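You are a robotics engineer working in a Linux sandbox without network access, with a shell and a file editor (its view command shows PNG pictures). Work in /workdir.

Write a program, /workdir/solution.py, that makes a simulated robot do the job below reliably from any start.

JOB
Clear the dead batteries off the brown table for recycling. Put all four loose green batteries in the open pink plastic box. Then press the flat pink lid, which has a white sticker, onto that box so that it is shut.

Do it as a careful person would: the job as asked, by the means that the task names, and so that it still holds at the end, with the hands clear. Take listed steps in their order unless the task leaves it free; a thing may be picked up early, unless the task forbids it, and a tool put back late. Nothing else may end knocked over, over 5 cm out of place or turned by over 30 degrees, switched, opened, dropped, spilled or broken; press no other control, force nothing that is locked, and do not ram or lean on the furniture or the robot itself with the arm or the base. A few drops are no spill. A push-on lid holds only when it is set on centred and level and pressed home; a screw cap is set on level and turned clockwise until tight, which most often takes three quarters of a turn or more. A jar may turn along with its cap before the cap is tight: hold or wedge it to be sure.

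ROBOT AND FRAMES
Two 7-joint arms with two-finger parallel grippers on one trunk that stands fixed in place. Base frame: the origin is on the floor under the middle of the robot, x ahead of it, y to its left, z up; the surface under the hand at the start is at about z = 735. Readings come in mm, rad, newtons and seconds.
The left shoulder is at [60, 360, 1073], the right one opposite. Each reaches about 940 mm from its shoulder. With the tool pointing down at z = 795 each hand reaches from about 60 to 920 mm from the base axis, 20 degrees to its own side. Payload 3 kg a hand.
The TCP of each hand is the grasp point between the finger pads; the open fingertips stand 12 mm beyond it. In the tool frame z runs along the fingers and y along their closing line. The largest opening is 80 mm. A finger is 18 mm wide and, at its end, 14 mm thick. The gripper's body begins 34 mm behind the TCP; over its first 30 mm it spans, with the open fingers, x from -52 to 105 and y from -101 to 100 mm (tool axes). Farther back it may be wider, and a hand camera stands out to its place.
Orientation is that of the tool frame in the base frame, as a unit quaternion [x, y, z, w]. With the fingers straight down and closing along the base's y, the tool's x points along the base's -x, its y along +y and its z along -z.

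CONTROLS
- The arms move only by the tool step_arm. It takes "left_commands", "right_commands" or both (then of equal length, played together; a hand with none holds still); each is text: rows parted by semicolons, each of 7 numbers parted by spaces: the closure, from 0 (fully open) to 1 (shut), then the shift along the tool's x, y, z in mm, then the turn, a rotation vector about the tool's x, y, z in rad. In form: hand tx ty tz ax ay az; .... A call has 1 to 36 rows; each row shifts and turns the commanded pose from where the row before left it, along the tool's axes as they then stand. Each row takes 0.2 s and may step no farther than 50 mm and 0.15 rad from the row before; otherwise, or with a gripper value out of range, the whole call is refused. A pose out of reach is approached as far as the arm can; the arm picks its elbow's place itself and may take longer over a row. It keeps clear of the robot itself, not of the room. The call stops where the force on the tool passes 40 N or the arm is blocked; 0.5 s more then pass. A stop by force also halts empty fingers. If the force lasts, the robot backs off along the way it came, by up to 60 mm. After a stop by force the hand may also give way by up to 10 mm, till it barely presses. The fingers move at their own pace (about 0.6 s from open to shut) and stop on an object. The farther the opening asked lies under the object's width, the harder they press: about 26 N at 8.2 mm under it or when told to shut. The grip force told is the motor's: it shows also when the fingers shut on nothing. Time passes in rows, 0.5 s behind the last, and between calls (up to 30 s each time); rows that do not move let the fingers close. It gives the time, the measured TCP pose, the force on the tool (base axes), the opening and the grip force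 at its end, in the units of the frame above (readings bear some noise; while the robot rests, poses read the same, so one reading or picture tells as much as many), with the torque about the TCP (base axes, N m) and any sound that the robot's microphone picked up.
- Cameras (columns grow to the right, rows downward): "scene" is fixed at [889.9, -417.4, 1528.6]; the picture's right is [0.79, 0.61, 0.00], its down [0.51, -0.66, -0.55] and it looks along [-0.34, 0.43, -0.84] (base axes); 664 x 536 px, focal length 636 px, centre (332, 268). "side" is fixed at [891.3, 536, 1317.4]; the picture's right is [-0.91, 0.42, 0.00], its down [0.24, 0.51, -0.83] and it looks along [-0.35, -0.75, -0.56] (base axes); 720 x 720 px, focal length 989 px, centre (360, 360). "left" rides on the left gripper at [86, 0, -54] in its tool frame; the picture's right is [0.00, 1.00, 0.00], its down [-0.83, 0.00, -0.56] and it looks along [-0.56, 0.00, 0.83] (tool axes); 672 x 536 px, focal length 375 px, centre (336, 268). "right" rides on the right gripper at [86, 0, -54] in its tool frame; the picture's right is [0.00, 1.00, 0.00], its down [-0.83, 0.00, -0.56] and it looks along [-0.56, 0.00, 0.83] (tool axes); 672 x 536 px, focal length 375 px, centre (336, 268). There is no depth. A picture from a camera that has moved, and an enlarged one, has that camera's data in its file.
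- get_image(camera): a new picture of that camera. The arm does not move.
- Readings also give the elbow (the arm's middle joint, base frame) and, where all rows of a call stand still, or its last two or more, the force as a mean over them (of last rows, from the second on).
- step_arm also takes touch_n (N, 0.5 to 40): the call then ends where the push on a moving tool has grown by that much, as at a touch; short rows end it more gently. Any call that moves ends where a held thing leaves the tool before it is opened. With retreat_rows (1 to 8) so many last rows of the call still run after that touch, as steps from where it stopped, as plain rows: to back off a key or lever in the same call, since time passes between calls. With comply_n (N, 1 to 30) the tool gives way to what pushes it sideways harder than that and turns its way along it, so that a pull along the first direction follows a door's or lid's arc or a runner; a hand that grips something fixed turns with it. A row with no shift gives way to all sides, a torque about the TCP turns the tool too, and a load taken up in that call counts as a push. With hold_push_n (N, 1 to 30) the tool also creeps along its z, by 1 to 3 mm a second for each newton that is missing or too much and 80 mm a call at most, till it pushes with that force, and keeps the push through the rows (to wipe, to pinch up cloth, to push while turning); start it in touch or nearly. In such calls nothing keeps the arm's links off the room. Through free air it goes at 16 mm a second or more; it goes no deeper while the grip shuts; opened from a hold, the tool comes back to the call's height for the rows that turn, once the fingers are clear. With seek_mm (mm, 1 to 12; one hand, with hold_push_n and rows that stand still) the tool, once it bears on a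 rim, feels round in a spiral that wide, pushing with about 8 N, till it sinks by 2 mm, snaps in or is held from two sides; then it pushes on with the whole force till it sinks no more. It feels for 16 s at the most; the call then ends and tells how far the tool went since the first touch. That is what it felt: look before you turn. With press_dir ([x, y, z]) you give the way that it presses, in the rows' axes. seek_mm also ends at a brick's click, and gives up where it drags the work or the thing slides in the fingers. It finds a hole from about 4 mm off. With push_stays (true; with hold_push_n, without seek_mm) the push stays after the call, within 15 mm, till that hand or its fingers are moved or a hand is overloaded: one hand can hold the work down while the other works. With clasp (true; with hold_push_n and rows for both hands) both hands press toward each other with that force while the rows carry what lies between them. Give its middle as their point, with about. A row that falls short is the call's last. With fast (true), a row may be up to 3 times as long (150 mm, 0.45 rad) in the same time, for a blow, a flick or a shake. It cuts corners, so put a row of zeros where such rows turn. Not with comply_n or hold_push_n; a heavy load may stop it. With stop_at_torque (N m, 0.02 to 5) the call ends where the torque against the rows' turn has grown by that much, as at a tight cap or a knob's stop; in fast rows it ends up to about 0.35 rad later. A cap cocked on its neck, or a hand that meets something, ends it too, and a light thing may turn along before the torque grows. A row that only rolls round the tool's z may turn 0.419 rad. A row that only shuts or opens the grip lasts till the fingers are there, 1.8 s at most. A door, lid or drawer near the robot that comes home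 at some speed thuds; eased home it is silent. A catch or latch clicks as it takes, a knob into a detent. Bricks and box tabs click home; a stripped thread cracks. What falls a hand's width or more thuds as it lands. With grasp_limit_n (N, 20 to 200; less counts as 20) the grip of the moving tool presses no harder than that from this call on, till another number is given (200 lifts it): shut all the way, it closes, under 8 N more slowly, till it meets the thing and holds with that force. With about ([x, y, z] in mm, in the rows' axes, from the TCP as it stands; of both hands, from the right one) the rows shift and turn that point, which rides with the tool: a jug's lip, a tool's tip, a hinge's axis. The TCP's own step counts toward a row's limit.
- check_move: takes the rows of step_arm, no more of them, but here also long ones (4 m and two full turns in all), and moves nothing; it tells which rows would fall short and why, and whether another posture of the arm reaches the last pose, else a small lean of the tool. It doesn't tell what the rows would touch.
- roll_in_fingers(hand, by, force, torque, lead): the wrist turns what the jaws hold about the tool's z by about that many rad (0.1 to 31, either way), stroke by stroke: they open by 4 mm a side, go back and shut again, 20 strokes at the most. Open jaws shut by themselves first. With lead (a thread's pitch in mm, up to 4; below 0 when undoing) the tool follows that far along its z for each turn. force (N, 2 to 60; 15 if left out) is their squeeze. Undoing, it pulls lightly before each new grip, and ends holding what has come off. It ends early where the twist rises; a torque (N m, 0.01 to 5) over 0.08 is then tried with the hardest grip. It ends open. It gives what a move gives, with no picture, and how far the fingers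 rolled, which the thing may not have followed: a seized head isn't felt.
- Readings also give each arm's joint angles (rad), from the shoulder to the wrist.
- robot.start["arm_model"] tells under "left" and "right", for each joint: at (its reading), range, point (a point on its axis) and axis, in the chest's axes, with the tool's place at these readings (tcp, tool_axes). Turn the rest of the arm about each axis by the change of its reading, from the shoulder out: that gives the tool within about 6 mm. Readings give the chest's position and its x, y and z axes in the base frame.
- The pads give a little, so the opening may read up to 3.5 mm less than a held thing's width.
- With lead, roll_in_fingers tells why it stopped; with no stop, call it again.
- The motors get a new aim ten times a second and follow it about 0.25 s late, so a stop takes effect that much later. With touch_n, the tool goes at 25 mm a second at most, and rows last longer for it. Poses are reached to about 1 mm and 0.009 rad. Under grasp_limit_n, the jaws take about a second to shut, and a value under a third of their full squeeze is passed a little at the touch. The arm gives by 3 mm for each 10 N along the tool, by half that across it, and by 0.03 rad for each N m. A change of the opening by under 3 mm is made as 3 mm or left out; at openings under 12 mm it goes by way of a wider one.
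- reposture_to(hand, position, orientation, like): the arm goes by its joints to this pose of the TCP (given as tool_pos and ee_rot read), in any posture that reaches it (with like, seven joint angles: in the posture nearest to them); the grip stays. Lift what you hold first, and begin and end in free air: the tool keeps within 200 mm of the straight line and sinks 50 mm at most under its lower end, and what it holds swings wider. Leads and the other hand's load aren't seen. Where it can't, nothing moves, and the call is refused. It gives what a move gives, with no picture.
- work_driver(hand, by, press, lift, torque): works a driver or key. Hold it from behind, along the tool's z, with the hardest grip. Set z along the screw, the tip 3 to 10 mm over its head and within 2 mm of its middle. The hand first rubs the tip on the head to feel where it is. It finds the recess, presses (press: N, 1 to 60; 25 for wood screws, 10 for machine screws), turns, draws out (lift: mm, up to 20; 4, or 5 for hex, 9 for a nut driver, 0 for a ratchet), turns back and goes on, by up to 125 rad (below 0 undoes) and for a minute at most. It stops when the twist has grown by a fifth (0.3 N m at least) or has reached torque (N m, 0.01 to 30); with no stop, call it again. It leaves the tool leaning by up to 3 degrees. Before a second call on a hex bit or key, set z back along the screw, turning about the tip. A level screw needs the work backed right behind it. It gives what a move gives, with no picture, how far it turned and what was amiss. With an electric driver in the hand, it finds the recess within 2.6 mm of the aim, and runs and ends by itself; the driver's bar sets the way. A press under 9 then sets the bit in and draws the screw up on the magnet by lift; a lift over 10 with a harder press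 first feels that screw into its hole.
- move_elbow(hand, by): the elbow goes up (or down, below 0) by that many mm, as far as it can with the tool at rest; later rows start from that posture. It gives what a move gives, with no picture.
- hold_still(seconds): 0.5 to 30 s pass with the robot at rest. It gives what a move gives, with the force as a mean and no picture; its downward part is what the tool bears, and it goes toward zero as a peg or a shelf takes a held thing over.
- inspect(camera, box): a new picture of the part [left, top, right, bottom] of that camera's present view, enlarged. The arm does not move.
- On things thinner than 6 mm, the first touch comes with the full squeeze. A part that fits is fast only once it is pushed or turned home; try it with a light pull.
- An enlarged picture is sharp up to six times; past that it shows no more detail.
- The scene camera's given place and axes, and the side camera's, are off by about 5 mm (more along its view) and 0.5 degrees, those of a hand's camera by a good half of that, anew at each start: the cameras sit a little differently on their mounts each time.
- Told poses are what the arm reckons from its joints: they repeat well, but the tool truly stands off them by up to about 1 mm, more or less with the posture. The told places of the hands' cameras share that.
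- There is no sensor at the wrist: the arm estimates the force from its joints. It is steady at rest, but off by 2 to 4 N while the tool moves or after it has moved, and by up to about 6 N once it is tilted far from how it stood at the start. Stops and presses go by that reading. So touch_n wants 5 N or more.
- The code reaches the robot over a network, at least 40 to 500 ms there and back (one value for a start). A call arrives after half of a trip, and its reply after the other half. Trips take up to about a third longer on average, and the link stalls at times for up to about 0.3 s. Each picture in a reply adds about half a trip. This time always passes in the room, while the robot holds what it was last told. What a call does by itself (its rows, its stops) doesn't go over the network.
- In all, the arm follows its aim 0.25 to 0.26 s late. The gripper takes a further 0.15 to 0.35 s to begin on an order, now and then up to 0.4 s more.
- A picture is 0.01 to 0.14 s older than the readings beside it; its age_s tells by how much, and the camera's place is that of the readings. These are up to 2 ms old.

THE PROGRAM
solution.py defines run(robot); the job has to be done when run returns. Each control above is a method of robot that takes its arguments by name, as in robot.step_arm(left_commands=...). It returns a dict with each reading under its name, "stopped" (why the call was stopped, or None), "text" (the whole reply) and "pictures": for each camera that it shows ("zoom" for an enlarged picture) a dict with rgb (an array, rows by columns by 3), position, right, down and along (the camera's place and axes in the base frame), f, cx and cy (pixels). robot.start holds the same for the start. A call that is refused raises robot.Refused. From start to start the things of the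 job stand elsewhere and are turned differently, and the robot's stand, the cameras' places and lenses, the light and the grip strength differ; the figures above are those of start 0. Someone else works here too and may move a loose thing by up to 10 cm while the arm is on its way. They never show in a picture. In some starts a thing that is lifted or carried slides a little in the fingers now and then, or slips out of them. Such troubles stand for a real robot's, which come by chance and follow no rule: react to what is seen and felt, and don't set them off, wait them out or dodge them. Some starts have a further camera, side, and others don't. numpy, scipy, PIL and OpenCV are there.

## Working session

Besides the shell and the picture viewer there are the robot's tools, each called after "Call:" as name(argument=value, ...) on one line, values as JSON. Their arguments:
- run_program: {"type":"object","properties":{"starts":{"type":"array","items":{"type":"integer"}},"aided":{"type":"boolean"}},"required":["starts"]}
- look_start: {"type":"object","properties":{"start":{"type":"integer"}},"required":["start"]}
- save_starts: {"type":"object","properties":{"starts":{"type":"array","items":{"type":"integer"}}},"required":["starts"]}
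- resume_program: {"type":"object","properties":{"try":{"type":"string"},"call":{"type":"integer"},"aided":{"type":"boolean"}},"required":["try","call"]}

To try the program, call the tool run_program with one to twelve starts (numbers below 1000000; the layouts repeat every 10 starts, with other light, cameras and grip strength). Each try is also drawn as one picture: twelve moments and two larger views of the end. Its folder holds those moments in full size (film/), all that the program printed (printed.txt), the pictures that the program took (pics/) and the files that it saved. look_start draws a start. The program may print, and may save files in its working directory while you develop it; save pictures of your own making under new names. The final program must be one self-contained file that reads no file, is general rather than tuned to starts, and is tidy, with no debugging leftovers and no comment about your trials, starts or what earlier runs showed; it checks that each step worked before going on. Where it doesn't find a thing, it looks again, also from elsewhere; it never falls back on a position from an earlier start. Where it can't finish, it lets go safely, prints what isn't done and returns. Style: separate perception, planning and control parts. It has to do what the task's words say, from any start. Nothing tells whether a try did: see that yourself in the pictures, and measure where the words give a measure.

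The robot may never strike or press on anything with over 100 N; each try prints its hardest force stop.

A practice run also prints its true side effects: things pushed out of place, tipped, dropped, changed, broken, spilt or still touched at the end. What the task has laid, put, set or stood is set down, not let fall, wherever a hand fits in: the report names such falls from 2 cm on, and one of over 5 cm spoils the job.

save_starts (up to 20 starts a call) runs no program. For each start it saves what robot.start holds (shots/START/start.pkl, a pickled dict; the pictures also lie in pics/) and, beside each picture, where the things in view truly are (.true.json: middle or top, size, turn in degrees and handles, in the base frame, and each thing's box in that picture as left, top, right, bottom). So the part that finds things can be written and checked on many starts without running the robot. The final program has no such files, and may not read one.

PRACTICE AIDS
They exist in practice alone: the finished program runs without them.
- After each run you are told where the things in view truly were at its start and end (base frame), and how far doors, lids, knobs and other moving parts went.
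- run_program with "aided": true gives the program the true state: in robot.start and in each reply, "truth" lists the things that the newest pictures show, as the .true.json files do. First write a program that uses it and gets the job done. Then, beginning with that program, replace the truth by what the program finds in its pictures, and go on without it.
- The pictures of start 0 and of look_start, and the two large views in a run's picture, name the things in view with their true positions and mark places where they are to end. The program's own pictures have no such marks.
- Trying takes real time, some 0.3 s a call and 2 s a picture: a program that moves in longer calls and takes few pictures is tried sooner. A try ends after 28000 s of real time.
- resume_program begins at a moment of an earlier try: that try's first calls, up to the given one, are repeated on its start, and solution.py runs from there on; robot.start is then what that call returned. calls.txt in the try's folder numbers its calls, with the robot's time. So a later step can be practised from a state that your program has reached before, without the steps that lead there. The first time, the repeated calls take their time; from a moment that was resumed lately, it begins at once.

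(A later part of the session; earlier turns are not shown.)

```bash
cd /workdir && ls && cat work/build.sh && wc -l work/src/*.py && cat work/src/p0.py
```

```text
pics
runs
shots
solution.py
start0
work
#!/bin/bash
# build.sh [debug] [extra files]
cd /workdir/work
cat src/p0.py src/p1.py src/p2.py src/p3.py > ../solution.py
if [ "$1" = debug ]; then shift; cat debug.py "$@" >> ../solution.py; fi
cd ..; python -c "import solution" && wc -l solution.py; rm -rf __pycache__
  129 work/src/p0.py
  424 work/src/p1.py
  334 work/src/p2.py
  595 work/src/p3.py
 1482 total
"""Put the four loose batteries into the pink box, then press its lid on.

Lengths are in mm and angles in rad, in the base frame unless a name says otherwise.
The file has three parts: perception, planning and control.
"""
import contextlib
import itertools
import math
from dataclasses import dataclass, replace
from functools import cached_property

import cv2
import numpy as np
from scipy.ndimage import binary_fill_holes, gaussian_filter1d, map_coordinates
from scipy.optimize import least_squares
from scipy.spatial.transform import Rotation

TABLE_Z = 735.0
BATTERY_COUNT = 4


@dataclass(frozen=True)
class Shape:
    """A thing's footprint, and the heights over its base between which its outline shows."""
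    length: float
    width: float
    low: float
    high: float

    @property
    def half(self):
        return np.array([self.length, self.width]) / 2


BATTERY = Shape(50.0, 14.0, 0.0, 14.0)
BOX = Shape(122.1, 66.2, 3.7, 31.8)
LID = Shape(126.3, 70.3, 2.0, 3.0)
LID_WITH_SKIRT = Shape(126.0, 70.0, -3.0, 3.0)
RIM_Z = TABLE_Z + 32.0
BOX_FLOOR = 4.0
BOX_WALL = 1.5
LID_TAB = 4.0
STICKER_AREA = 24.5 * 44.5
STICKER = np.array([[-38.6, 31.8, 4.0], [-44.6, -12.4, 4.0], [-20.6, -15.6, 4.0], [-14.6, 28.6, 4.0]])


def wrap(angle, period=math.pi):
    """The angle nearest to zero among those that differ from it by whole periods."""
    return (angle + period / 2) % period - period / 2


def heading(angle):
    return np.array([math.cos(angle), math.sin(angle)])


def direction(vector):
    return math.atan2(vector[1], vector[0])


def lifted(xy, z):
    """Points of the table's plane, put at height z."""
    xy = np.asarray(xy, float)
    return np.concatenate([xy, np.full(xy.shape[:-1] + (1,), z)], axis=-1)


@dataclass(frozen=True, eq=False)
class Spot:
    """Where an oblong thing lies: its middle, its length's direction and how well it was seen."""
    xy: np.ndarray
    angle: float
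    quality: float = 0.0

    @property
    def axes(self):
        return np.array([heading(self.angle), heading(self.angle + math.pi / 2)])

    def at(self, local):
        """The places that lie so far along and across the thing."""
        return self.xy + np.asarray(local, float) @ self.axes

    def local(self, xy):
        return (xy - self.xy) @ self.axes.T

    def covers(self, xy, shape, margin=0.0):
        return np.all(np.abs(self.local(xy)) <= shape.half + margin, axis=-1)

    def turned(self):
        """The same place, with length and width swapped."""
        return replace(self, angle=self.angle + math.pi / 2)

    def distance(self, other):
        return float(np.linalg.norm(self.xy - other.xy))

    def close_to(self, other, distance, angle):
        return self.distance(other) < distance and abs(wrap(self.angle - other.angle)) < angle


@dataclass(frozen=True, eq=False)
class Frame:
    """How a thing sits in space: the middle of its base, and its axes as columns."""
    base: np.ndarray
    axes: np.ndarray

    @classmethod
    def level(cls, spot, z):
        return cls(lifted(spot.xy, z), Rotation.from_euler('z', spot.angle).as_matrix())

    @property
    def spot(self):
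        return Spot(self.base[:2], direction(self.axes[:, 0]))

    def lies_level_at(self, z):
        return abs(self.base[2] - z) < 9 and self.axes[2, 2] > math.cos(0.12)

    def at(self, local):
        return self.base + local @ self.axes.T

    def local(self, points):
        return (points - self.base) @ self.axes

    def relative(self, other):
        """The other frame, as seen from this one."""
        return Frame(self.local(other.base), self.axes.T @ other.axes)

    def carrying(self, relative):
        """Where a frame is that rides on this one."""
        return Frame(self.at(relative.base), self.axes @ relative.axes)
```

```bash
cd /workdir && cat work/src/p1.py
```

```text
# ======================================================================================
# Perception
# ======================================================================================

CAMERA_AT = np.array([86.0, 0.0, -54.0])
CAMERA_AXES = np.array([[0.0, 1.0, 0.0], [-0.8266, 0.0, -0.5628], [-0.5628, 0.0, 0.8266]]).T
MOUNT_SPREAD = np.array([3.0, 3.0, 4.0, 0.0044, 0.0044, 0.0044])


def camera_on_tool(mount):
    """mount is how the camera sits off its nominal place: a shift and a turn, in its own axes."""
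    off = Frame(mount[:3], Rotation.from_rotvec(mount[3:]).as_matrix())
    return Frame(CAMERA_AT, CAMERA_AXES).carrying(off)


class Grid:
    """A patch of the table's plane, cut into square cells: rows run along x, columns along y."""

    def __init__(self, middle, half, cell):
        self.cell = cell
        self.corner = np.asarray(middle, float) - half
        counts = np.round(2 * np.broadcast_to(half, 2) / cell).astype(int) + 1
        self.xy = self.corner + cell * np.moveaxis(np.indices(counts), 0, -1)

    def read(self, cells, xy):
        index = np.moveaxis((xy - self.corner) / self.cell, -1, 0)
        return map_coordinates(cells, index, order=1, mode='constant')

    def room(self, free):
        """For each cell, how far it is to the nearest one that is not free."""
        free = np.pad(free.astype(np.uint8), 1)
        return (cv2.distanceTransform(free, cv2.DIST_L2, 5)[1:-1, 1:-1] - 0.5) * self.cell


class View:
    """A picture of a hand's camera, with its geometry and with its pixels sorted by colour."""

    def __init__(self, picture, tcp, gap, mount, holds_battery=False):
        told = np.column_stack([picture['right'], picture['down'], picture['along']])
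        self.tool = Frame(tcp, Rotation.from_matrix(told @ CAMERA_AXES.T).as_matrix())
        self.gap, self.mount, self.holds_battery = gap, mount, holds_battery
        self.focal, self.centre = picture['f'], np.array([picture['cx'], picture['cy']])
        self.rgb = np.asarray(picture['rgb'], np.float32)

    @property
    def camera(self):
        return self.tool.carrying(camera_on_tool(self.mount))

    def project_from_tool(self, points, mount=None):
        seen = camera_on_tool(self.mount if mount is None else mount).local(points)
        return self.centre + self.focal * seen[..., :2] / np.maximum(seen[..., 2:], 1.0)

    def project(self, points):
        return self.project_from_tool(self.tool.local(points))

    def top_view(self, layer, grid, *heights):
        """A per-pixel score laid on the grid. A cell gets its least score over the heights."""
        layer = (layer * self.clear).astype(np.float32)
        maps = [(self.project(lifted(grid.xy, z)) - 0.5).astype(np.float32) for z in heights]
        return np.min([cv2.remap(layer, np.clip(m, -9, 9999), None, cv2.INTER_LINEAR)
                       for m in maps], axis=0)

    @cached_property
    def clear(self):
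        """The pixels that the fingers, and a battery between them, leave free."""
        inner = self.gap / 2 - 2
        solids = [[(x, side * y, z) for z, half, thick in ((12, 10, 15), (-8, 11, 21), (-34, 16, 40))
                   for x in (-half, half) for y in (inner, inner + thick)] for side in (-1, 1)]
        if self.holds_battery:
            solids.append([(x, y, z) for x in (-30, 30) for y in (-8, 8) for z in (-2, 19)])
        mask = np.ones(self.rgb.shape[:2], np.uint8)
        for solid in solids:
            corners = self.project_from_tool(np.array(solid, float))
            cv2.fillConvexPoly(mask, cv2.convexHull(corners.astype(np.int32)), 0)
        return mask.astype(bool)

    @cached_property
    def smooth(self):
        return cv2.GaussianBlur(self.rgb, (0, 0), 1.2) + 2

    @cached_property
    def tints(self):
        """How much greener and bluer than the table's wood each pixel is."""
        red, green, blue = cv2.split(self.smooth)
        brown = (blue < 0.45 * green) & (green < 0.9 * red)
        if not brown.any():
            brown = ~brown
        green, blue = green / red, blue / red
        return green / np.median(green[brown]) - 1, blue - np.median(blue[brown])

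    @cached_property
    def wood(self):
        greener, bluer = self.tints
        return (bluer < 0.12) | ((bluer < 0.3) & (bluer < 2 * greener + 0.06) & (greener < 0.2))

    @cached_property
    def pink(self):
        greener, bluer = self.tints
        return (np.minimum(bluer - 2 * greener, bluer) > 0.12) & (greener < 0.22)

    @cached_property
    def teal(self):
        red, green, blue = cv2.split(self.smooth)
        return (self.tints[0] > 0.8) & (blue < 1.3 * green) & (green > red + 8)

    @cached_property
    def white(self):
        """White things, but not the lettering on batteries."""
        greener, bluer = self.tints
        bright = self.smooth[..., 1] > np.percentile(self.smooth[..., 1][self.wood], 60)
        on_battery = cv2.morphologyEx(self.teal.astype(np.uint8), cv2.MORPH_CLOSE, np.ones((25, 25)))
        return bright & (greener > 0.22) & (bluer > 0.5) & (on_battery == 0)

    @cached_property
    def plastic(self):
        """The blue channel, scaled to about 1 on pink plastic. It is near 0.2 on wood."""
        blue = cv2.GaussianBlur(self.rgb[..., 2], (0, 0), 0.7)
        pink = blue[self.pink & self.clear]
        return blue / (np.median(pink) if pink.size > 500 else 100.0)


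def sample(image, pixels):
    return map_coordinates(image, [pixels[..., 1] - 0.5, pixels[..., 0] - 0.5], order=1)


def edge_points(edges, count=12):
    """Points along picture edges (which run anticlockwise round a thing) and their outward normals."""
    start, run = edges[..., :1, :], edges[..., 1:, :] - edges[..., :1, :]
    normals = run[..., ::-1] * [-1, 1] / (np.linalg.norm(run, axis=-1, keepdims=True) + 1e-9)
    return start + np.linspace(0, 1, count)[:, None] * run, normals


def fit_edges(feature, usable, edges_of, start, spread, reaches, least_step):
    """Adjust parameters till the edges that they predict lie where the feature drops.

    Returns the parameters, and for each edge the shares of it that were in sight and confirmed.
    """
    usable = usable.astype(np.float32)
    params = np.array(start, float)
    for reach in reaches:
        points, normals = edge_points(edges_of(params))
        offsets = np.arange(-reach - 3.5, reach + 3.6, 0.5)
        lines = points[..., None, :] + offsets[:, None] * normals[..., None, :]
        in_sight = sample(usable, lines) > 0.99
        drop = -2 * gaussian_filter1d(sample(feature, lines), 2, axis=-1, order=1)
        drop *= gaussian_filter1d(in_sight.astype(float), 2, axis=-1) > 0.995
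        peak = drop[..., 7:-7].argmax(axis=-1)[..., None] + 7
        before, best, after = (np.take_along_axis(drop, peak + k, -1)[..., 0] for k in (-1, 0, 1))
        nudge = np.clip(0.5 * (before - after) / (before - 2 * best + after - 1e-9), -0.5, 0.5)
        found = points + (offsets[peak[..., 0]] + 0.5 * nudge)[..., None] * normals
        strong = best > least_step

        def misses(trial):
            on_edge, outward = edge_points(edges_of(trial), 1)
            return ((found - on_edge) * outward).sum(axis=-1)

        params = least_squares(lambda trial: np.r_[misses(trial)[strong], (trial - start) / spread],
                               params, x_scale=spread, loss='cauchy', f_scale=max(reach / 4, 0.7),
                               max_nfev=20).x
    confirmed = strong & (np.abs(misses(params)) < 1.3)
    return params, in_sight.all(axis=-1).mean(axis=-1), confirmed.mean(axis=-1)


def calibrate_mount(view):
    """Find how the camera sits on the hand from the black finger pads. None if they don't show."""
    pad = np.array([[(9, 6.5, 8.91), (9, 2, 8.91)], [(9, 8.86, -4), (9, 8.86, 8)],
                    [(-7, 7.96, -6), (6, 7.96, -6)], [(-8.12, 2, -6), (-8.12, 6, -6)]])
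    pad = pad + [0, view.gap / 2, 0]
    pads = np.concatenate([pad, pad[:, ::-1] * [1, -1, 1]])
    darkness = -np.log(cv2.GaussianBlur(view.rgb.max(axis=2), (0, 0), 0.7) + 40)

    steps = np.arange(-9, 9.1, 0.6)
    shifts = np.stack(np.meshgrid(steps, steps, 1.6 * steps[::2]), axis=-1).reshape(-1, 3)
    shifted = pads - (shifts @ CAMERA_AXES.T)[:, None, None]
    points, normals = edge_points(view.project_from_tool(shifted, np.zeros(6)), 5)
    contrast = sample(darkness, points - 3 * normals) - sample(darkness, points + 3 * normals)
    shift = shifts[np.clip(contrast, -0.3, 0.3).sum(axis=(1, 2)).argmax()]

    mount, _, confirmed = fit_edges(darkness, np.ones(darkness.shape),
                                    lambda trial: view.project_from_tool(pads, trial),
                                    np.r_[shift, 0, 0, 0], MOUNT_SPREAD, (6, 3), 0.01)
    return mount if confirmed.mean() > 0.6 else None


def outline(shape, frame, eye):
    """The straight parts of a thing's silhouette: two edges a side, sparing corners and middles."""
    seen_from = frame.local(eye)
    edges = []
    for out in np.array([(1, 0), (0, 1), (-1, 0), (0, -1)]):
        along = np.array([-out[1], out[0]])
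        depth, reach = shape.half @ np.abs(out), shape.half @ np.abs(along) - 10
        z = shape.low if seen_from[:2] @ out > depth else shape.high
        for span in ((-1.0, -0.3), (0.3, 1.0)):
            edges.append([[*(depth * out + share * reach * along), z] for share in span])
    return frame.at(np.array(edges))


def trust(in_sight, confirmed):
    """How well an outline bears out a fit: 0 unless both an end and a long side are confirmed."""
    sides = confirmed[:8].reshape(4, 2).mean(axis=1)
    if min(sides[0::2].max(), sides[1::2].max()) < 0.3:
        return 0.0
    return float(min(confirmed.sum() / max(in_sight.sum(), 5.0), 1.0))


def fit_shape(view, shape, guess, tilt, rise=3.0, marks=np.empty((0, 3)), usable=None,
              reaches=(10, 5, 3), least_step=0.025):
    """Fit a pink thing to its edges, and to those of a brighter patch on it with corners at marks.

    tilt and rise are how far it may well lean and lie off the guess.
    Returns its frame and the trust in that.
    """
    patch = np.stack([marks + share * (np.roll(marks, -1, 0) - marks) for share in (0.1, 0.9)], 1)
    eye = view.camera.base

    def placed(params):
        return Frame(guess.base + params[:3], Rotation.from_rotvec(params[3:]).as_matrix() @ guess.axes)

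    def edges_of(params):
        frame = placed(params)
        return view.project(np.r_[outline(shape, frame, eye), frame.at(patch)])

    params, *support = fit_edges(view.plastic, view.clear if usable is None else usable, edges_of,
                                 np.zeros(6), np.array([20, 20, rise, tilt, tilt, 0.3]),
                                 reaches, least_step)
    return placed(params), trust(*support)


def refine(view, shape, spot, tilt=1e-5, **options):
    """fit_shape for a thing that should lie level on the table. No trust if it doesn't."""
    frame, quality = fit_shape(view, shape, Frame.level(spot, TABLE_Z), tilt, **options)
    return replace(frame.spot, quality=quality * frame.lies_level_at(TABLE_Z))


def best_rectangle(score, grid, shape, border, border_weight=1.0, bonus=None):
    """The spot where a footprint best covers high scores with low ones round it."""
    radius = int((math.hypot(shape.length, shape.width) / 2 + 1.5 * border) / grid.cell)
    around = Grid((0, 0), radius * grid.cell, grid.cell).xy
    best = Spot(grid.corner, 0.0, -math.inf)
    for angle in np.radians(np.arange(0, 180, 5)):
        template = Spot(np.zeros(2), angle)
        inside = template.covers(around, shape)
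        ring = template.covers(around, shape, border) & ~inside
        inside, ring = inside / inside.sum(), ring / ring.sum()
        match = cv2.filter2D(score, -1, inside - border_weight * ring, borderType=cv2.BORDER_CONSTANT)
        if bonus is not None:
            match += np.minimum(cv2.filter2D(bonus, -1, inside, borderType=cv2.BORDER_CONSTANT), 0.6)
        cell = np.unravel_index(match.argmax(), match.shape)
        if match[cell] > best.quality:
            best = Spot(grid.xy[cell], angle, float(match[cell]))
    return best


def find_lid(view, grid):
    """The lid lying on the table: flat, pink, with a white sticker."""
    z = TABLE_Z + LID.high
    sticker = view.top_view(view.white, grid, z) * (LID.length * LID.width / STICKER_AREA)
    score = view.top_view(1.0 * view.pink - view.wood, grid, z)
    rough = best_rectangle(score, grid, LID, 8, bonus=sticker)
    lid = refine(view, LID, rough, tilt=0.02)
    face = lid.covers(grid.xy, LID, -3)
    if lid.quality < 0.6 or not face.any() or score[face].mean() < 0.45:
        return None
    return lid if 0.15 < sticker[face].mean() < 2.0 else None


def find_box(view, grid, lid=None):
    """The open box: pink from its floor up to its rim."""
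    layer = 1.0 * view.pink + 0.5 * view.teal - view.wood - view.white
    score = view.top_view(layer, grid, TABLE_Z + BOX.low, TABLE_Z + BOX.high)
    if lid is not None:
        score[lid.covers(grid.xy, LID)] = -1
    rough = best_rectangle(score, grid, BOX, 8)
    box = refine(view, BOX, rough)
    return box if rough.quality > 0.7 and box.quality > 0.6 else None


def find_batteries(view, grid, base_z=TABLE_Z):
    """The batteries that lie at that height within the grid."""
    axis_z = base_z + BATTERY.width / 2
    teal = view.top_view(view.teal, grid, axis_z) > 0.5
    lettering = view.top_view(~view.wood & ~view.pink, grid, axis_z) > 0.5
    body = teal | (lettering & (grid.room(~teal) < 3))
    count, labels, stats, _ = cv2.connectedComponentsWithStats(body.astype(np.uint8))
    area = BATTERY.length * BATTERY.width / grid.cell ** 2
    found = []
    for label in np.flatnonzero(stats[:, cv2.CC_STAT_AREA] > 0.4 * area):
        blob = labels == label
        if label == 0 or blob.sum() > 8 * area or teal[blob].mean() < 0.3:
            continue
        cells = grid.xy[blob]
        patch = Grid(cells.mean(axis=0), np.ptp(cells, axis=0).max() / 2 + 15, grid.cell)
        left = grid.read(blob.astype(np.float32), patch.xy)
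        while left.sum() > 0.4 * area:
            rough = best_rectangle(left, patch, BATTERY, 4, border_weight=0.3)
            sight = sight_across(view, rough, axis_z)
            seen = replace(BATTERY, width=BATTERY.width / sight[2])
            rough = best_rectangle(left, patch, seen, 4, border_weight=0.3)
            if left[rough.covers(patch.xy, seen)].mean() < 0.5:
                break
            own = rough.covers(patch.xy, seen, 2.0) & (left > 0.5)
            found.append(battery_from_cells(view, patch.xy[own], axis_z, rough.quality))
            left[own] = 0
    return found


def sight_across(view, battery, axis_z):
    """The unit vector, square to a battery's axis, that points most nearly at the camera."""
    axis = lifted(battery.axes[0], 0)
    to_eye = view.camera.base - lifted(battery.xy, axis_z)
    across = to_eye - axis * (to_eye @ axis)
    return across / np.linalg.norm(across)


def battery_from_cells(view, cells, axis_z, quality):
    """A battery's spot from the top-view cells of its mantle, whose seen side bulges to the eye."""
    axis = np.linalg.eigh(np.cov(cells.T))[1][:, 1]
    seen = Spot(cells.mean(axis=0), direction(axis), quality)
    bulge = math.pi / 8 * BATTERY.width * sight_across(view, seen, axis_z)
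    to_eye = view.camera.base - lifted(seen.xy, axis_z)
    return replace(seen, xy=seen.xy + to_eye[:2] * bulge[2] / to_eye[2] - bulge[:2])


def loose_batteries(view, grid, box):
    """The batteries outside the box that the picture shows whole."""
    def whole(battery):
        ends = battery.at([(along, 0) for along in np.linspace(-0.55, 0.55, 7) * BATTERY.length])
        pixels = view.project(lifted(ends, TABLE_Z + BATTERY.width / 2))
        return sample(view.clear.astype(np.float32), pixels).min() > 0.5

    return [battery for battery in find_batteries(view, grid)
            if whole(battery) and not (box and box.covers(battery.xy, BOX))]


def batteries_in_box(view, box):
    """The batteries on the box's floor, in the box's own frame."""
    found = find_batteries(view, Grid(box.xy, 85, 1.0), TABLE_Z + BOX_FLOOR)
    return [Spot(box.local(battery.xy), battery.angle - box.angle, battery.quality)
            for battery in found if box.covers(battery.xy, BOX, -2)]


def tab_side(view, lid):
    """+1 or -1: across which long side the lid's tab stands out."""
    strip = np.array([(along, LID.width / 2 + out) for along in range(-8, 9) for out in (1.5, 2.5)])
    plastic = [sample(view.plastic, view.project(lifted(lid.at(strip * [1, side]), TABLE_Z + 2))).mean()
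               for side in (1, -1)]
    return 1 if plastic[0] > plastic[1] else -1


def find_hold(view, guess):
    """The held lid's frame relative to the tool. None if its outline isn't near the guess."""
    for reaches in ((12, 6, 3), (40, 20, 10, 5, 3)):
        lid, quality = fit_shape(view, LID_WITH_SKIRT, view.tool.carrying(guess), 0.1, reaches=reaches)
        if quality > 0.7:
            return view.tool.relative(lid)
    return None


def box_under_lid(view, box, hold):
    """Measure the box beside and through the held lid."""
    corners = lifted((LID.half - 1) * [(1, 1), (-1, 1), (-1, -1), (1, -1)], 0)
    corners = view.tool.carrying(hold).at(corners)
    usable = view.clear.astype(np.uint8)
    cv2.polylines(usable, [view.project(corners).astype(np.int32)], True, 0, 22)
    return refine(view, BOX, box, usable=usable, least_step=0.012)


def sticker_frames(view):
    """Frames of the lid that would put its sticker on a bright, white quadrangle."""
    lens = np.array([[view.focal, 0, view.centre[0]], [0, view.focal, view.centre[1]], [0, 0, 1]])
    for brightness in (1.2, 1.4, 1.7):
        bright = binary_fill_holes(view.white & view.clear & (view.plastic > brightness))
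        bright = cv2.morphologyEx(bright.astype(np.uint8), cv2.MORPH_OPEN, np.ones((9, 9)))
        for contour in cv2.findContours(bright, cv2.RETR_EXTERNAL, cv2.CHAIN_APPROX_SIMPLE)[0]:
            hull = cv2.convexHull(contour, clockwise=True)
            corners = cv2.approxPolyDP(hull, 0.04 * cv2.arcLength(hull, True), True)[:, 0] + 0.5
            if len(corners) != 4 or cv2.contourArea(hull) < 600:
                continue
            for first in range(4):
                _, turns, shifts, _ = cv2.solvePnPGeneric(STICKER, np.roll(corners, first, axis=0),
                                                          lens, None, flags=cv2.SOLVEPNP_IPPE)
                for turn, shift in zip(turns, shifts):
                    turn = Rotation.from_rotvec(turn[:, 0]).as_matrix()
                    yield view.camera.carrying(Frame(shift[:, 0], turn))


def lid_face(inset=0.0):
    """Points all over the lid's upper face, in its own frame."""
    return lifted(Grid((0, 0), LID.half - inset, 2.0).xy.reshape(-1, 2), LID.high)


def find_lid_by_box(view, box):
    """The lid's frame, however it lies on, against or beside the box. Else None."""
    face = lid_face(inset=5.0)

    def doubt(lid):
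        """High where the picture isn't pink, and a little where the box explains the pink as well."""
        pink = sample(1.0 * (view.pink | view.white), view.project(lid.at(face)))
        return 1 - pink.mean() + 0.25 * box.covers(lid.at(face)[..., :2], BOX).mean()

    options = []
    for lid in sticker_frames(view):
        near = lid.spot.distance(box) < 200 and abs(lid.base[2] - TABLE_Z - 10) < 45
        if near and lid.axes[2, 2] > 0.6 and doubt(lid) < 0.6:
            lid, quality = fit_shape(view, LID_WITH_SKIRT, lid, 0.15, rise=15.0, marks=STICKER,
                                     reaches=(12, 6, 3))
            if quality > 0.65:
                options.append((doubt(lid) - 0.3 * quality, lid))
    return min(options, key=lambda option: option[0])[1] if options else None


class Clutter:
    """How far each place near a thing is from other things, low ones and tall ones."""

    def __init__(self, view, spot, shape):
        self.grid = Grid(spot.xy, 110, 1.0)
        thing = cv2.morphologyEx((~view.wood).astype(np.uint8), cv2.MORPH_OPEN, np.ones((5, 5)))
        own = spot.covers(self.grid.xy, shape, 5)
        low = view.top_view(thing & (~view.pink | (shape is not LID)), self.grid, TABLE_Z + 1, TABLE_Z + 4)
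        tall = view.top_view(thing, self.grid, TABLE_Z + BOX.low, TABLE_Z + 18, TABLE_Z + BOX.high - 2)
        self.from_low = self.grid.room((low < 0.5) | own)
        self.from_tall = self.grid.room((tall < 0.5) | own)
```

```bash
cd /workdir && cat work/src/p2.py
```

```text
# ======================================================================================
# Planning
# ======================================================================================

SIDES = {'left': 1, 'right': -1}
SHOULDERS = {hand: np.array([60.0, 360.0 * side, 1073.0]) for hand, side in SIDES.items()}
WRIST_BACK, WRIST_ASIDE, ARM_REACH = 207.0, 88.0, 712.0
PLUMB_REACH = 778.0
EASY_LEAN, MOST_LEAN_IN_BOX, MOST_LEAN = np.radians([8, 11, 17])
EASY_LID_TILT, MOST_LID_TILT = np.radians([3.5, 5])
LID_PITCHES = np.radians(np.arange(0, 6.1, 0.5))

FULL_OPENING = 80.0
FINGER_WIDTH = 18.0
FINGER_AT_BATTERY = 19.0
FINGERTIP = 12.4
RELEASE_OPENING = 18.5
GRIP_Z = TABLE_Z + FINGERTIP
LID_ON_BOX_Z = RIM_Z + FINGERTIP + 1.5
CARRY_Z = GRIP_Z + 45.0
LOOK_Z = GRIP_Z + 55.0
OVERLOOK_Z = GRIP_Z + 95.0
SEARCH_Z = GRIP_Z + 165.0


def level_axes(angle):
    return Rotation.from_euler('z', angle).as_matrix()


def finger_thickness(height):
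    """A finger's thickness so far above its tip."""
    return 14.0 + 0.3 * height


@dataclass(frozen=True, eq=False)
class Pose:
    """A pose of the tool. At yaw 0 the fingers close along y; lean is where they tilt from plumb."""
    xy: np.ndarray
    z: float
    yaw: float = 0.0
    lean: np.ndarray = (0.0, 0.0)

    @classmethod
    def of(cls, position, axes):
        aside = axes[:2, 2]
        lean = aside * math.atan2(np.linalg.norm(aside), -axes[2, 2]) / (np.linalg.norm(aside) + 1e-12)
        plumb = Rotation.from_rotvec([-lean[1], lean[0], 0]).as_matrix() @ axes
        return cls(position[:2], position[2], direction(-plumb[:, 0]), lean)

    @property
    def position(self):
        return lifted(self.xy, self.z)

    @property
    def axes(self):
        tilt = Rotation.from_rotvec([self.lean[1], -self.lean[0], 0]).as_matrix()
        return tilt @ level_axes(self.yaw) @ np.diag([-1.0, 1.0, -1.0])

    @property
    def frame(self):
        return Frame(self.position, self.axes)

    def distance(self, other):
        return float(np.linalg.norm(self.position - other.position))

    def raised(self, z):
        return replace(self, z=z)

    def shifted(self, shift):
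        return replace(self, xy=self.xy + shift)

    def toward(self, other, share):
        def mix(a, b):
            return np.add(a, share * np.subtract(b, a))
        return Pose(mix(self.xy, other.xy), mix(self.z, other.z), mix(self.yaw, other.yaw),
                    mix(self.lean, other.lean))

    def tip_depth(self, opening):
        """How far the lowest corner of a fingertip lies under the TCP."""
        return FINGERTIP + np.abs(self.axes[2, :2]) @ [FINGER_WIDTH / 2, opening / 2 + 10]


def straight_steps(start, goal, stride):
    """The steps of a straight move, each along the tool's axes as they then stand."""
    turn = abs(goal.yaw - start.yaw) + np.linalg.norm(np.subtract(goal.lean, start.lean))
    count = math.ceil(max(goal.distance(start) / stride, turn / 0.13, 1))
    poses = [start.toward(goal, k / count) for k in range(count + 1)]
    return [np.r_[(b.position - a.position) @ a.axes,
                  Rotation.from_matrix(a.axes.T @ b.axes).as_rotvec()]
            for a, b in zip(poses, poses[1:])]


def azimuth(hand, xy):
    return direction(xy - SHOULDERS[hand][:2])


def stretch(hand, xy):
    """How far out from the hand's shoulder a place lies."""
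    return np.linalg.norm(xy - SHOULDERS[hand][:2], axis=-1)


def nearer_hand(xy):
    return min(SIDES, key=lambda hand: stretch(hand, xy))


def facing(hand, xy, angle, present=None):
    """The yaw along that direction which suits the wrist, keeping near the present one if it can."""
    ahead = azimuth(hand, xy)
    if present is not None:
        yaw = present + wrap(angle - present)
        if abs(yaw - ahead) < math.radians(100):
            return yaw
    return ahead + wrap(angle - ahead)


def within_reach(hand, pose):
    fingers = pose.axes[:, 2]
    wrist = pose.position - WRIST_BACK * fingers - SHOULDERS[hand]
    along = wrist @ fingers
    return math.hypot(np.linalg.norm(wrist - along * fingers) - WRIST_ASIDE, along) <= ARM_REACH


def lean_needed(hand, pose):
    """By how much more the tool has to lean outward for the arm to reach the pose."""
    outward = heading(azimuth(hand, pose.xy))
    for extra in np.radians(np.arange(0, 20, 0.25)):
        if within_reach(hand, replace(pose, lean=pose.lean + extra * outward)):
            return extra
    return math.inf


def leaned(hand, pose, extra):
    return replace(pose, lean=pose.lean + extra * heading(azimuth(hand, pose.xy)))


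def lean_at_table(hand, xy):
    return lean_needed(hand, Pose(xy, GRIP_Z - 3))


INNER_HALF = BOX.length / 2 - BOX_WALL
SLOT_LIMIT = INNER_HALF - RELEASE_OPENING / 2 - finger_thickness(BOX.high - BOX_FLOOR) - 2.0


def lean_in_box(hand, box):
    return max(lean_at_table(hand, box.at((along, 0))) for along in (-SLOT_LIMIT, SLOT_LIMIT))


def choose_battery(loose, box, active):
    """The battery to take next, the hand that takes it, and whether it goes straight to the box."""
    options = []
    for battery in loose:
        for hand in SIDES:
            at_battery, at_box = lean_at_table(hand, battery.xy), lean_in_box(hand, box)
            direct = max(at_battery, at_box) <= EASY_LEAN
            cost = math.degrees(at_battery + (at_box if direct else 2 * EASY_LEAN))
            cost += 0.3 * (hand != active) + stretch(hand, battery.xy) / 1000
            if at_battery <= MOST_LEAN:
                options.append((cost, battery, hand, direct))
    return min(options, key=lambda option: option[0])[1:] if options else None


@dataclass(frozen=True, eq=False)
class Grip:
    """Where to lower the open fingers (they close across the spot), and how much room they have."""
    spot: Spot
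    opening: float
    width: float = 0.0
    slide: float = 0.0
    room: float = 0.0


def roomiest_grip(spot, width, openings, slides, clutter):
    """The grip across a thing, slid along it or not, that leaves the fingers the most room."""
    def room_outside(middle, opening, height, distances):
        patch = [(along, side * (opening / 2 + out)) for side in (-1, 1)
                 for along in np.linspace(-0.5, 0.5, 5) * FINGER_WIDTH
                 for out in np.linspace(3, finger_thickness(height), 6)]
        return clutter.grid.read(distances, middle.at(patch)).min()

    grips = []
    for slide, opening in itertools.product(slides, openings):
        play = (opening - width) / 2
        for shift in sorted(range(-int(play), int(play) + 1), key=abs):
            middle = Spot(spot.at((slide, shift)), spot.angle)
            room = min(play - abs(shift),
                       room_outside(middle, opening, BATTERY.high, clutter.from_low),
                       room_outside(middle, opening, BOX.high, clutter.from_tall))
            grips.append(Grip(middle, opening, width, slide, room))
    return max(grips, key=lambda grip: grip.room)


def grip_battery(battery, clutter):
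    """A grip across the battery's middle; where that is hemmed in, off its middle or on its ends."""
    grips = []
    for spot, width, openings, slides in (
            (battery, BATTERY.width, (32, 28, 24, 21), (0,)),
            (battery, BATTERY.width, (32, 26, 21), (-7, 7, -14, 14)),
            (battery.turned(), BATTERY.length, (66, 58), (0, -3, 3, -6, 6))):
        grips.append(roomiest_grip(spot, width, openings, slides, clutter))
        if grips[-1].room >= 2:
            break
    return max(grips, key=lambda grip: grip.room)


def lid_grip(lid, tab):
    """The grip across the lid's middle, with one finger on the tab."""
    middle = Spot(lid.at((0, tab * LID_TAB / 2)), lid.angle)
    return Grip(middle, FULL_OPENING, LID.width + LID_TAB)


def grip_lid(lid, tab, clutter):
    grip = lid_grip(lid, tab)
    return roomiest_grip(grip.spot, grip.width, (grip.opening,), (0,), clutter)


def plan_slot(inside):
    """Where along the box to lower a battery, and where to slide it to before letting go.

    The batteries lie crosswise. The fingers need more room than a battery, so each one is lowered
    at a free place and sweeps the others on toward the box's end.
    """
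    if not inside:
        return -SLOT_LIMIT, -SLOT_LIMIT
    places = np.array([battery.xy[0] for battery in inside])
    skews = np.array([abs(wrap(battery.angle - math.pi / 2)) for battery in inside])
    widths = BATTERY.width * np.cos(skews) + BATTERY.length * np.sin(skews)
    slots = np.linspace(-SLOT_LIMIT, SLOT_LIMIT, 53)
    room = (np.abs(slots[:, None] - places) - widths / 2).min(axis=1)
    lower = slots[np.abs(room - (BATTERY.width / 2 + FINGER_AT_BATTERY + 2)).argmin()]
    if len(inside) >= BATTERY_COUNT - 1:
        return lower, lower
    side = 1 if places.mean() < lower else -1
    packed = np.where(skews < 0.5, BATTERY.width, widths)[side * places < side * lower].sum()
    release = packed - INNER_HALF + RELEASE_OPENING / 2 + FINGER_AT_BATTERY
    return lower, side * np.clip(release, -SLOT_LIMIT, side * lower)


def pitched(hand, spot, z, pitch, present=None):
    """The pose over a spot with the fingers closing across it and tilted forward along it."""
    yaw = facing(hand, spot.xy, spot.angle, present)
    return Pose(spot.xy, z, yaw, pitch * heading(yaw))


def viewpoint(hand, spot, z, present, pitch=0.0):
    """A pose over a spot to look at it from: leaning, and standing back if it has to, to reach."""
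    pose = pitched(hand, spot, z, pitch, present)
    while lean_needed(hand, pose) > EASY_LEAN:
        pose = pose.shifted(-10 * heading(azimuth(hand, pose.xy)))
    return leaned(hand, pose, lean_needed(hand, pose))


def lid_pitch(hand, lid):
    """The least pitch at which the hand can take the lid, with both fingertips down. Else None."""
    return next((pitch for pitch in LID_PITCHES
                 if within_reach(hand, pitched(hand, lid, GRIP_Z - 3, pitch))), None)


def choose_closer(box, lid):
    """The hand that shuts the box, its pitch, and whether it reaches the lid by itself.

    A pitch that is kept from taking the lid to setting it leaves the lid level; other lean tilts it.
    """
    options = []
    for hand in SIDES:
        at_lid = lid_pitch(hand, lid)
        for pitch in LID_PITCHES:
            tilt = lean_needed(hand, pitched(hand, box, LID_ON_BOX_Z - 3, pitch))
            direct = at_lid is not None and pitch >= at_lid
            cost = math.degrees(tilt + pitch / 5) + 2.0 * (not direct) + stretch(hand, box.xy) / 1000
            if tilt <= EASY_LID_TILT:
                options.append((cost, hand, pitch, direct))
    return min(options, key=lambda option: option[0])[1:] if options else None


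def seating_pose(hand, box, hold, present):
    """The pose that sets the held lid on the rim: centred, and as level as the arm's reach allows."""
    def pose_for(axes):
        return Pose.of(lifted(box.xy, RIM_Z) - axes @ hold.base, axes)

    level = pose_for(level_axes(facing(hand, box.xy, box.angle, present)) @ hold.axes.T)
    tilt = lean_needed(hand, level.raised(level.z - 2))
    return pose_for(leaned(hand, level, tilt).axes) if tilt <= MOST_LID_TILT else None


def free_place(grid, bare, radius, hands, near):
    """A bare place of the table, close to the given one, that all those hands reach plumb."""
    room = grid.room(bare)
    for hand in hands:
        room[stretch(hand, grid.xy) > PLUMB_REACH - 10] = 0
    score = np.minimum(room, radius + 25) - 0.08 * np.linalg.norm(grid.xy - near, axis=-1)
    score[room < 0.75 * radius] = -math.inf
    cell = np.unravel_index(score.argmax(), score.shape)
    return grid.xy[cell] if score[cell] > -math.inf else None


def plan_drag(spot, shape, hands, grid, free):
    """A short slide over free cells to where one of the hands reaches plumb, with a margin round."""
    margin, reach = (30.0, PLUMB_REACH - 12) if shape is LID else (5.0, PLUMB_REACH)
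    body, surround = (spot.at(Grid((0, 0), shape.half + extra, 4.0).xy) for extra in (0, margin))
    blocked = (~free).astype(np.float32)
    options = []
    for length, angle in itertools.product(range(20, 220, 8), np.radians(range(0, 360, 10))):
        shift = length * heading(angle)
        if min(stretch(hand, spot.xy + shift) for hand in hands) <= reach:
            in_the_way = grid.read(blocked, body + shift / 2).mean()
            in_the_way += grid.read(blocked, surround + shift).mean()
            options.append((length + 500 * in_the_way, shift))
    return min(options, key=lambda option: option[0])[1] if options else None


def plan_rake(lid, box):
    """How one finger gets behind what stands out of a leaning lid, and pushes it past the box.

    Returns the fingers' place and their shift, or None if the lid is nowhere above the rim.
    """
    face = lid.at(lid_face())
    face = face[face[:, 2] > RIM_Z + 1.5, :2]
    if not len(face):
        return None
    crest = face.mean(axis=0)
    line = Spot(crest, direction(lid.base[:2] - crest))
    along, across = line.local(face).T
    rear = along[np.abs(across) <= np.abs(across).min() + FINGER_WIDTH / 2].min() - LID_TAB - 4
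    opening = min(along.max() + 12 - rear, FULL_OPENING)
    past_box = next(way for way in itertools.count(25)
                    if not box.covers(line.at((rear + way, 0)), BOX, 12))
    fingers = Spot(line.at((rear + opening / 2, 0)), line.angle).turned()
    return Grip(fingers, opening), past_box * heading(line.angle)


def leading_point(spot, shape, shift):
    """Where fingers bear on the lid, or in the box, so that it trails them."""
    limit = shape.half - [35, 22]
    return spot.at(np.clip(spot.axes @ shift / np.linalg.norm(shift) * limit[0], -limit, limit))
```

```bash
cd /workdir && sed -n 1,300p work/src/p3.py
```

```text
# ======================================================================================
# Control
# ======================================================================================

TOUCH_N, DRAG_N = 6.0, 7.0
PRESSES_N = (18.0, 30.0)
BOX_LEEWAY = 25.0
MOST_ROWS = 36
MOST_STEPS = 60
WORK_AREA = (np.array([700.0, 0.0]), np.array([300.0, 460.0]))
LOOKOUTS = [(520, 170, 1050), (700, 110, 980), (420, 90, 1000), (580, 380, 1000)]
PARKING = (400, 400, 1000)


class Setback(Exception):
    """A step didn't work out; the job goes on from a fresh look at the table."""


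class Link:
    """The robot, with its newest readings and the sounds that it has heard."""

    def __init__(self, robot):
        self.robot, self.readings, self.sounds = robot, robot.start, []

    def step(self, **arguments):
        try:
            self.readings = self.robot.step_arm(**arguments)
        except self.robot.Refused as refusal:
            raise Setback(f'a move was refused ({refusal})') from None
        self.sounds += [line for line in self.readings['text'].splitlines() if 'heard' in line]
        return self.readings


class Hand:
    """One arm with its gripper and camera.

    aim is the commanded pose, from which moves are reckoned. The robot doesn't tell it, so it is
    kept here and drawn toward the readings.
    """

    def __init__(self, link, name):
        self.link, self.name = link, name
        self.aim, self.opening = self.pose, FULL_OPENING
        self.load, self.least_gap = None, 0.0
        self.mount = None

    @property
    def pose(self):
        readings = self.link.readings
        return Pose.of(np.array(readings[self.name + '_tool_pos']),
                       Rotation.from_quat(readings[self.name + '_ee_rot']).as_matrix())

    @property
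    def gap(self):
        return self.link.readings[self.name + '_finger_gap']

    def look(self):
        picture = self.link.robot.get_image(camera=self.name)['pictures'][self.name]
        view = View(picture, self.pose.position, self.gap,
                    np.zeros(6) if self.mount is None else self.mount, self.load is BATTERY)
        if self.mount is None and not self.load:
            self.mount = calibrate_mount(view)
            view.mount = view.mount if self.mount is None else self.mount
        return view

    # ---- through free air ------------------------------------------------------------

    def follow(self, *legs, **options):
        """Run straight legs, each a goal and a stride. Returns why they were stopped, or None."""
        closure, rows, aim = 1 - self.opening / FULL_OPENING, [], self.aim
        for goal, stride in legs:
            rows += [' '.join(f'{value:.5f}' for value in (closure, *step))
                     for step in straight_steps(aim, goal, stride)]
            aim = goal
        stopped = None
        while rows and not stopped:
            commands = {self.name + '_commands': ';'.join(rows[:MOST_ROWS])}
            stopped = self.link.step(**commands, **options)['stopped']
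            rows = rows[MOST_ROWS:]
        self.aim = self.pose if stopped else aim
        if self.load and self.gap < self.least_gap:
            self.load = None
            raise Setback(f'something slipped out of the {self.name} hand')
        return stopped

    def move(self, goal, within=2.5, stride=35.0):
        """Go straight to the pose, and correct till the tool is that close to it."""
        for _ in range(3):
            stopped = self.follow((goal, stride), (goal, stride))
            miss = self.pose.distance(goal)
            self.aim = self.aim.toward(self.pose, 1.0 if miss > 2.5 else 0.3)
            if stopped or miss <= within:
                break
        if stopped or miss > max(within, 4.0):
            raise Setback(f'the {self.name} hand did not get to its aim ({stopped or "out of reach"})')

    def rise(self, z=CARRY_Z):
        if self.pose.z < z - 3:
            self.move(self.aim.raised(z), within=6.0, stride=20.0)

    def travel(self, goal, opening=None):
        """Go to a pose over the table, above all that lies on it."""
        self.rise()
        if opening is not None and not self.load:
            self.opening = opening
        self.move(goal, within=6.0)

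    def own_side(self, x, y, z):
        return Pose(np.array([x, y * SIDES[self.name]], float), z)

    def park(self):
        if self.pose.distance(self.own_side(*PARKING)) > 20:
            self.travel(self.own_side(*PARKING))

    def set_opening(self, opening):
        self.opening = opening
        if self.follow((self.aim, 1.0)):
            self.follow((self.aim, 1.0))

    # ---- in touch --------------------------------------------------------------------

    def sink(self, force, *legs):
        """Follow legs that lead straight down, till the push has grown by that force."""
        if self.follow(*legs, touch_n=force):
            self.aim = legs[-1][0].raised(self.pose.z)

    def touch_down(self, goal, slack):
        """Sink till the tool touches something, which is due at that pose or up to slack above it.

        Returns how far above the pose it stopped.
        """
        slow, deepest = goal.raised(goal.z + slack + 3), goal.raised(goal.z - 7)
        for _ in range(3):
            before = self.pose.z
            self.sink(TOUCH_N, *[(slow, 5.0)] * int(before > slow.z), (deepest, 1.1))
            if self.pose.z <= goal.z + slack or self.pose.z > before - 1.5:
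                break
        return self.pose.z - goal.z

    def touch_table(self, pose, slack, z=TABLE_Z):
        """touch_down with the fingertips on the table, or on a floor at that height."""
        return self.touch_down(pose.raised(z + pose.tip_depth(self.gap)), slack)

    def ease_off(self, height):
        self.follow((self.aim.raised(self.aim.z + height), 2.0))

    def press(self):
        """Press down on what the tool touches, harder if need be. Returns whether it snapped."""
        for force in PRESSES_N:
            self.sink(force, (self.aim.raised(self.aim.z - force), 1.2))
            self.follow((self.aim.raised(self.pose.z), 3.0))
            if any('snap' in sound or 'click' in sound for sound in self.link.sounds):
                return True
        return False

    def take(self, grip, pose, shape, z=TABLE_Z):
        """Lower the fingers on both sides of a thing that lies at that height, grip it and lift it.

        The lid is held by a sliver of the pads. The fingers go right down for it, and are asked to
        close only a little under its width, so that they don't flick it away if it slips.
        Returns the tool's pose at the grip.
        """
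        slack, lift, closed = (2.5, 0.0, grip.width - 4.5) if shape is LID else (6.0, 0.8, 0.0)
        self.opening = grip.opening
        self.move(pose.raised(z + FINGERTIP + 40))
        if self.touch_table(pose, slack, z) > slack:
            raise Setback('a finger came down on something')
        self.ease_off(lift)
        self.set_opening(closed)
        self.least_gap = max(grip.width - 6.5, closed + 1.2)
        if not self.least_gap < self.gap < grip.width + 3:
            self.let_go(grip.opening)
            raise Setback('the fingers missed')
        self.load, gripped_at = shape, self.pose
        self.rise()
        return gripped_at

    def let_go(self, opening):
        self.load = None
        self.set_opening(opening)
        self.rise(LOOK_Z)

    def drag(self, shift, z):
        """Bear lightly on what lies at that height, and slide it over the table."""
        self.touch_table(self.aim, slack=8.0, z=z)
        self.follow((self.aim.shifted(shift), 5.0), hold_push_n=DRAG_N)
        self.aim = self.aim.raised(self.pose.z)
        self.rise(self.pose.z + 35)

    def rake(self, shift):
        """Draw the fingertips along just above the box's rim."""
        start = self.aim.raised(RIM_Z + 1.2 + self.aim.tip_depth(self.opening))
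        self.sink(TOUCH_N, (start, 5.0))
        if self.pose.z < start.z + 4:
            self.move(start, within=0.8)
            self.follow((start.shifted(shift), 5.0), touch_n=TOUCH_N)
        self.rise(OVERLOOK_Z)

    # ---- poses that this arm reaches -------------------------------------------------

    def reaching(self, pose, lean, limit):
        if lean > limit:
            raise Setback(f'a place is out of reach of the {self.name} hand')
        return leaned(self.name, pose, lean)

    def over(self, spot, z):
        """The pose over a spot, with the fingers closing across it, from which they reach down."""
        pose = Pose(spot.xy, z, facing(self.name, spot.xy, spot.angle, self.aim.yaw))
        return self.reaching(pose, lean_at_table(self.name, spot.xy), MOST_LEAN)

    def over_slot(self, box, along, z):
        """The pose over the box that holds a battery crosswise; it leans alike all along the box."""
        yaw = facing(self.name, box.xy, box.turned().angle, self.aim.yaw)
        return self.reaching(Pose(box.at((along, 0)), z, yaw), lean_in_box(self.name, box),
                             MOST_LEAN_IN_BOX)


class Job:
    """What is known of the table, and the steps of the job."""

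    def __init__(self, robot):
        self.link = Link(robot)
        self.hands = {name: Hand(self.link, name) for name in SIDES}
        self.active = None
        self.table = Grid(*WORK_AREA, 2.5)
        self.bare = np.zeros(self.table.xy.shape[:2], bool)
        self.box = self.lid = None
        self.box_shift = np.zeros(2)
        self.loose, self.inside = [], []
        self.wanted = BATTERY_COUNT
        self.up_to_date = self.lid_lifted = self.shut = False

    def use(self, name):
        """The hand to work with, once the other one is out of its way."""
        for other in self.hands.values():
            if other.name != name:
                other.park()
        self.active = name
        return self.hands[name]

    def hands_lowest_first(self):
        return sorted(self.hands.values(), key=lambda hand: hand.pose.z)

    # ---- looking ---------------------------------------------------------------------

    def take_stock(self):
        """With empty hands, find out afresh how things stand."""
        for hand in self.hands.values():
            if hand.load:
                self.set_down(hand, [hand.name], hand.pose.xy)
        if self.lid_lifted and self.recover_lid():
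            return
        last_seen = self.box
        try:
            self.survey()
            if self.lid is None or self.box is None:
                raise Setback(f'the {"box" if self.lid else "lid"} is not to be seen')
        finally:
            self.box = self.box or last_seen
        self.wanted = BATTERY_COUNT if self.loose else len(self.inside)
        self.up_to_date = True

    def survey(self):
        """Look over the table, from more places for as long as something is missing."""
        self.box, self.lid, self.loose, self.inside = None, None, [], []
        self.bare[:] = False
        counted = False
        for lookout in LOOKOUTS:
            for hand in self.hands_lowest_first():
                with contextlib.suppress(Setback):
                    if lookout is not LOOKOUTS[0]:
                        self.use(hand.name)
                    hand.travel(hand.own_side(*lookout), FULL_OPENING)
                self.take_in(hand.look())
            if self.box and self.lid:
                if len(self.loose) != BATTERY_COUNT and not counted:
                    self.count_inside(self.use(nearer_hand(self.box.xy)))
                    counted = True
                if len(self.loose) + len(self.inside) >= BATTERY_COUNT:
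                    return

    def take_in(self, view):
        """Add what a picture from high above shows to what is known."""
        def better(old, new):
            return new if new and (not old or new.quality > old.quality + 0.05) else old

        self.lid = better(self.lid, find_lid(view, self.table))
        self.box = better(self.box, find_box(view, self.table, self.lid))
        self.bare |= view.top_view(view.wood, self.table, TABLE_Z) > 0.5
        earlier, self.loose = self.loose, []
        for battery in loose_batteries(view, Grid(*WORK_AREA, 1.5), self.box):
            twin = min(earlier, key=battery.distance, default=None)
            if twin and twin.distance(battery) < 20:
                earlier.remove(twin)
                battery = better(twin, battery)
            self.loose.append(battery)
        self.loose += [old for old in earlier if not (self.box and self.box.covers(old.xy, BOX))]
```

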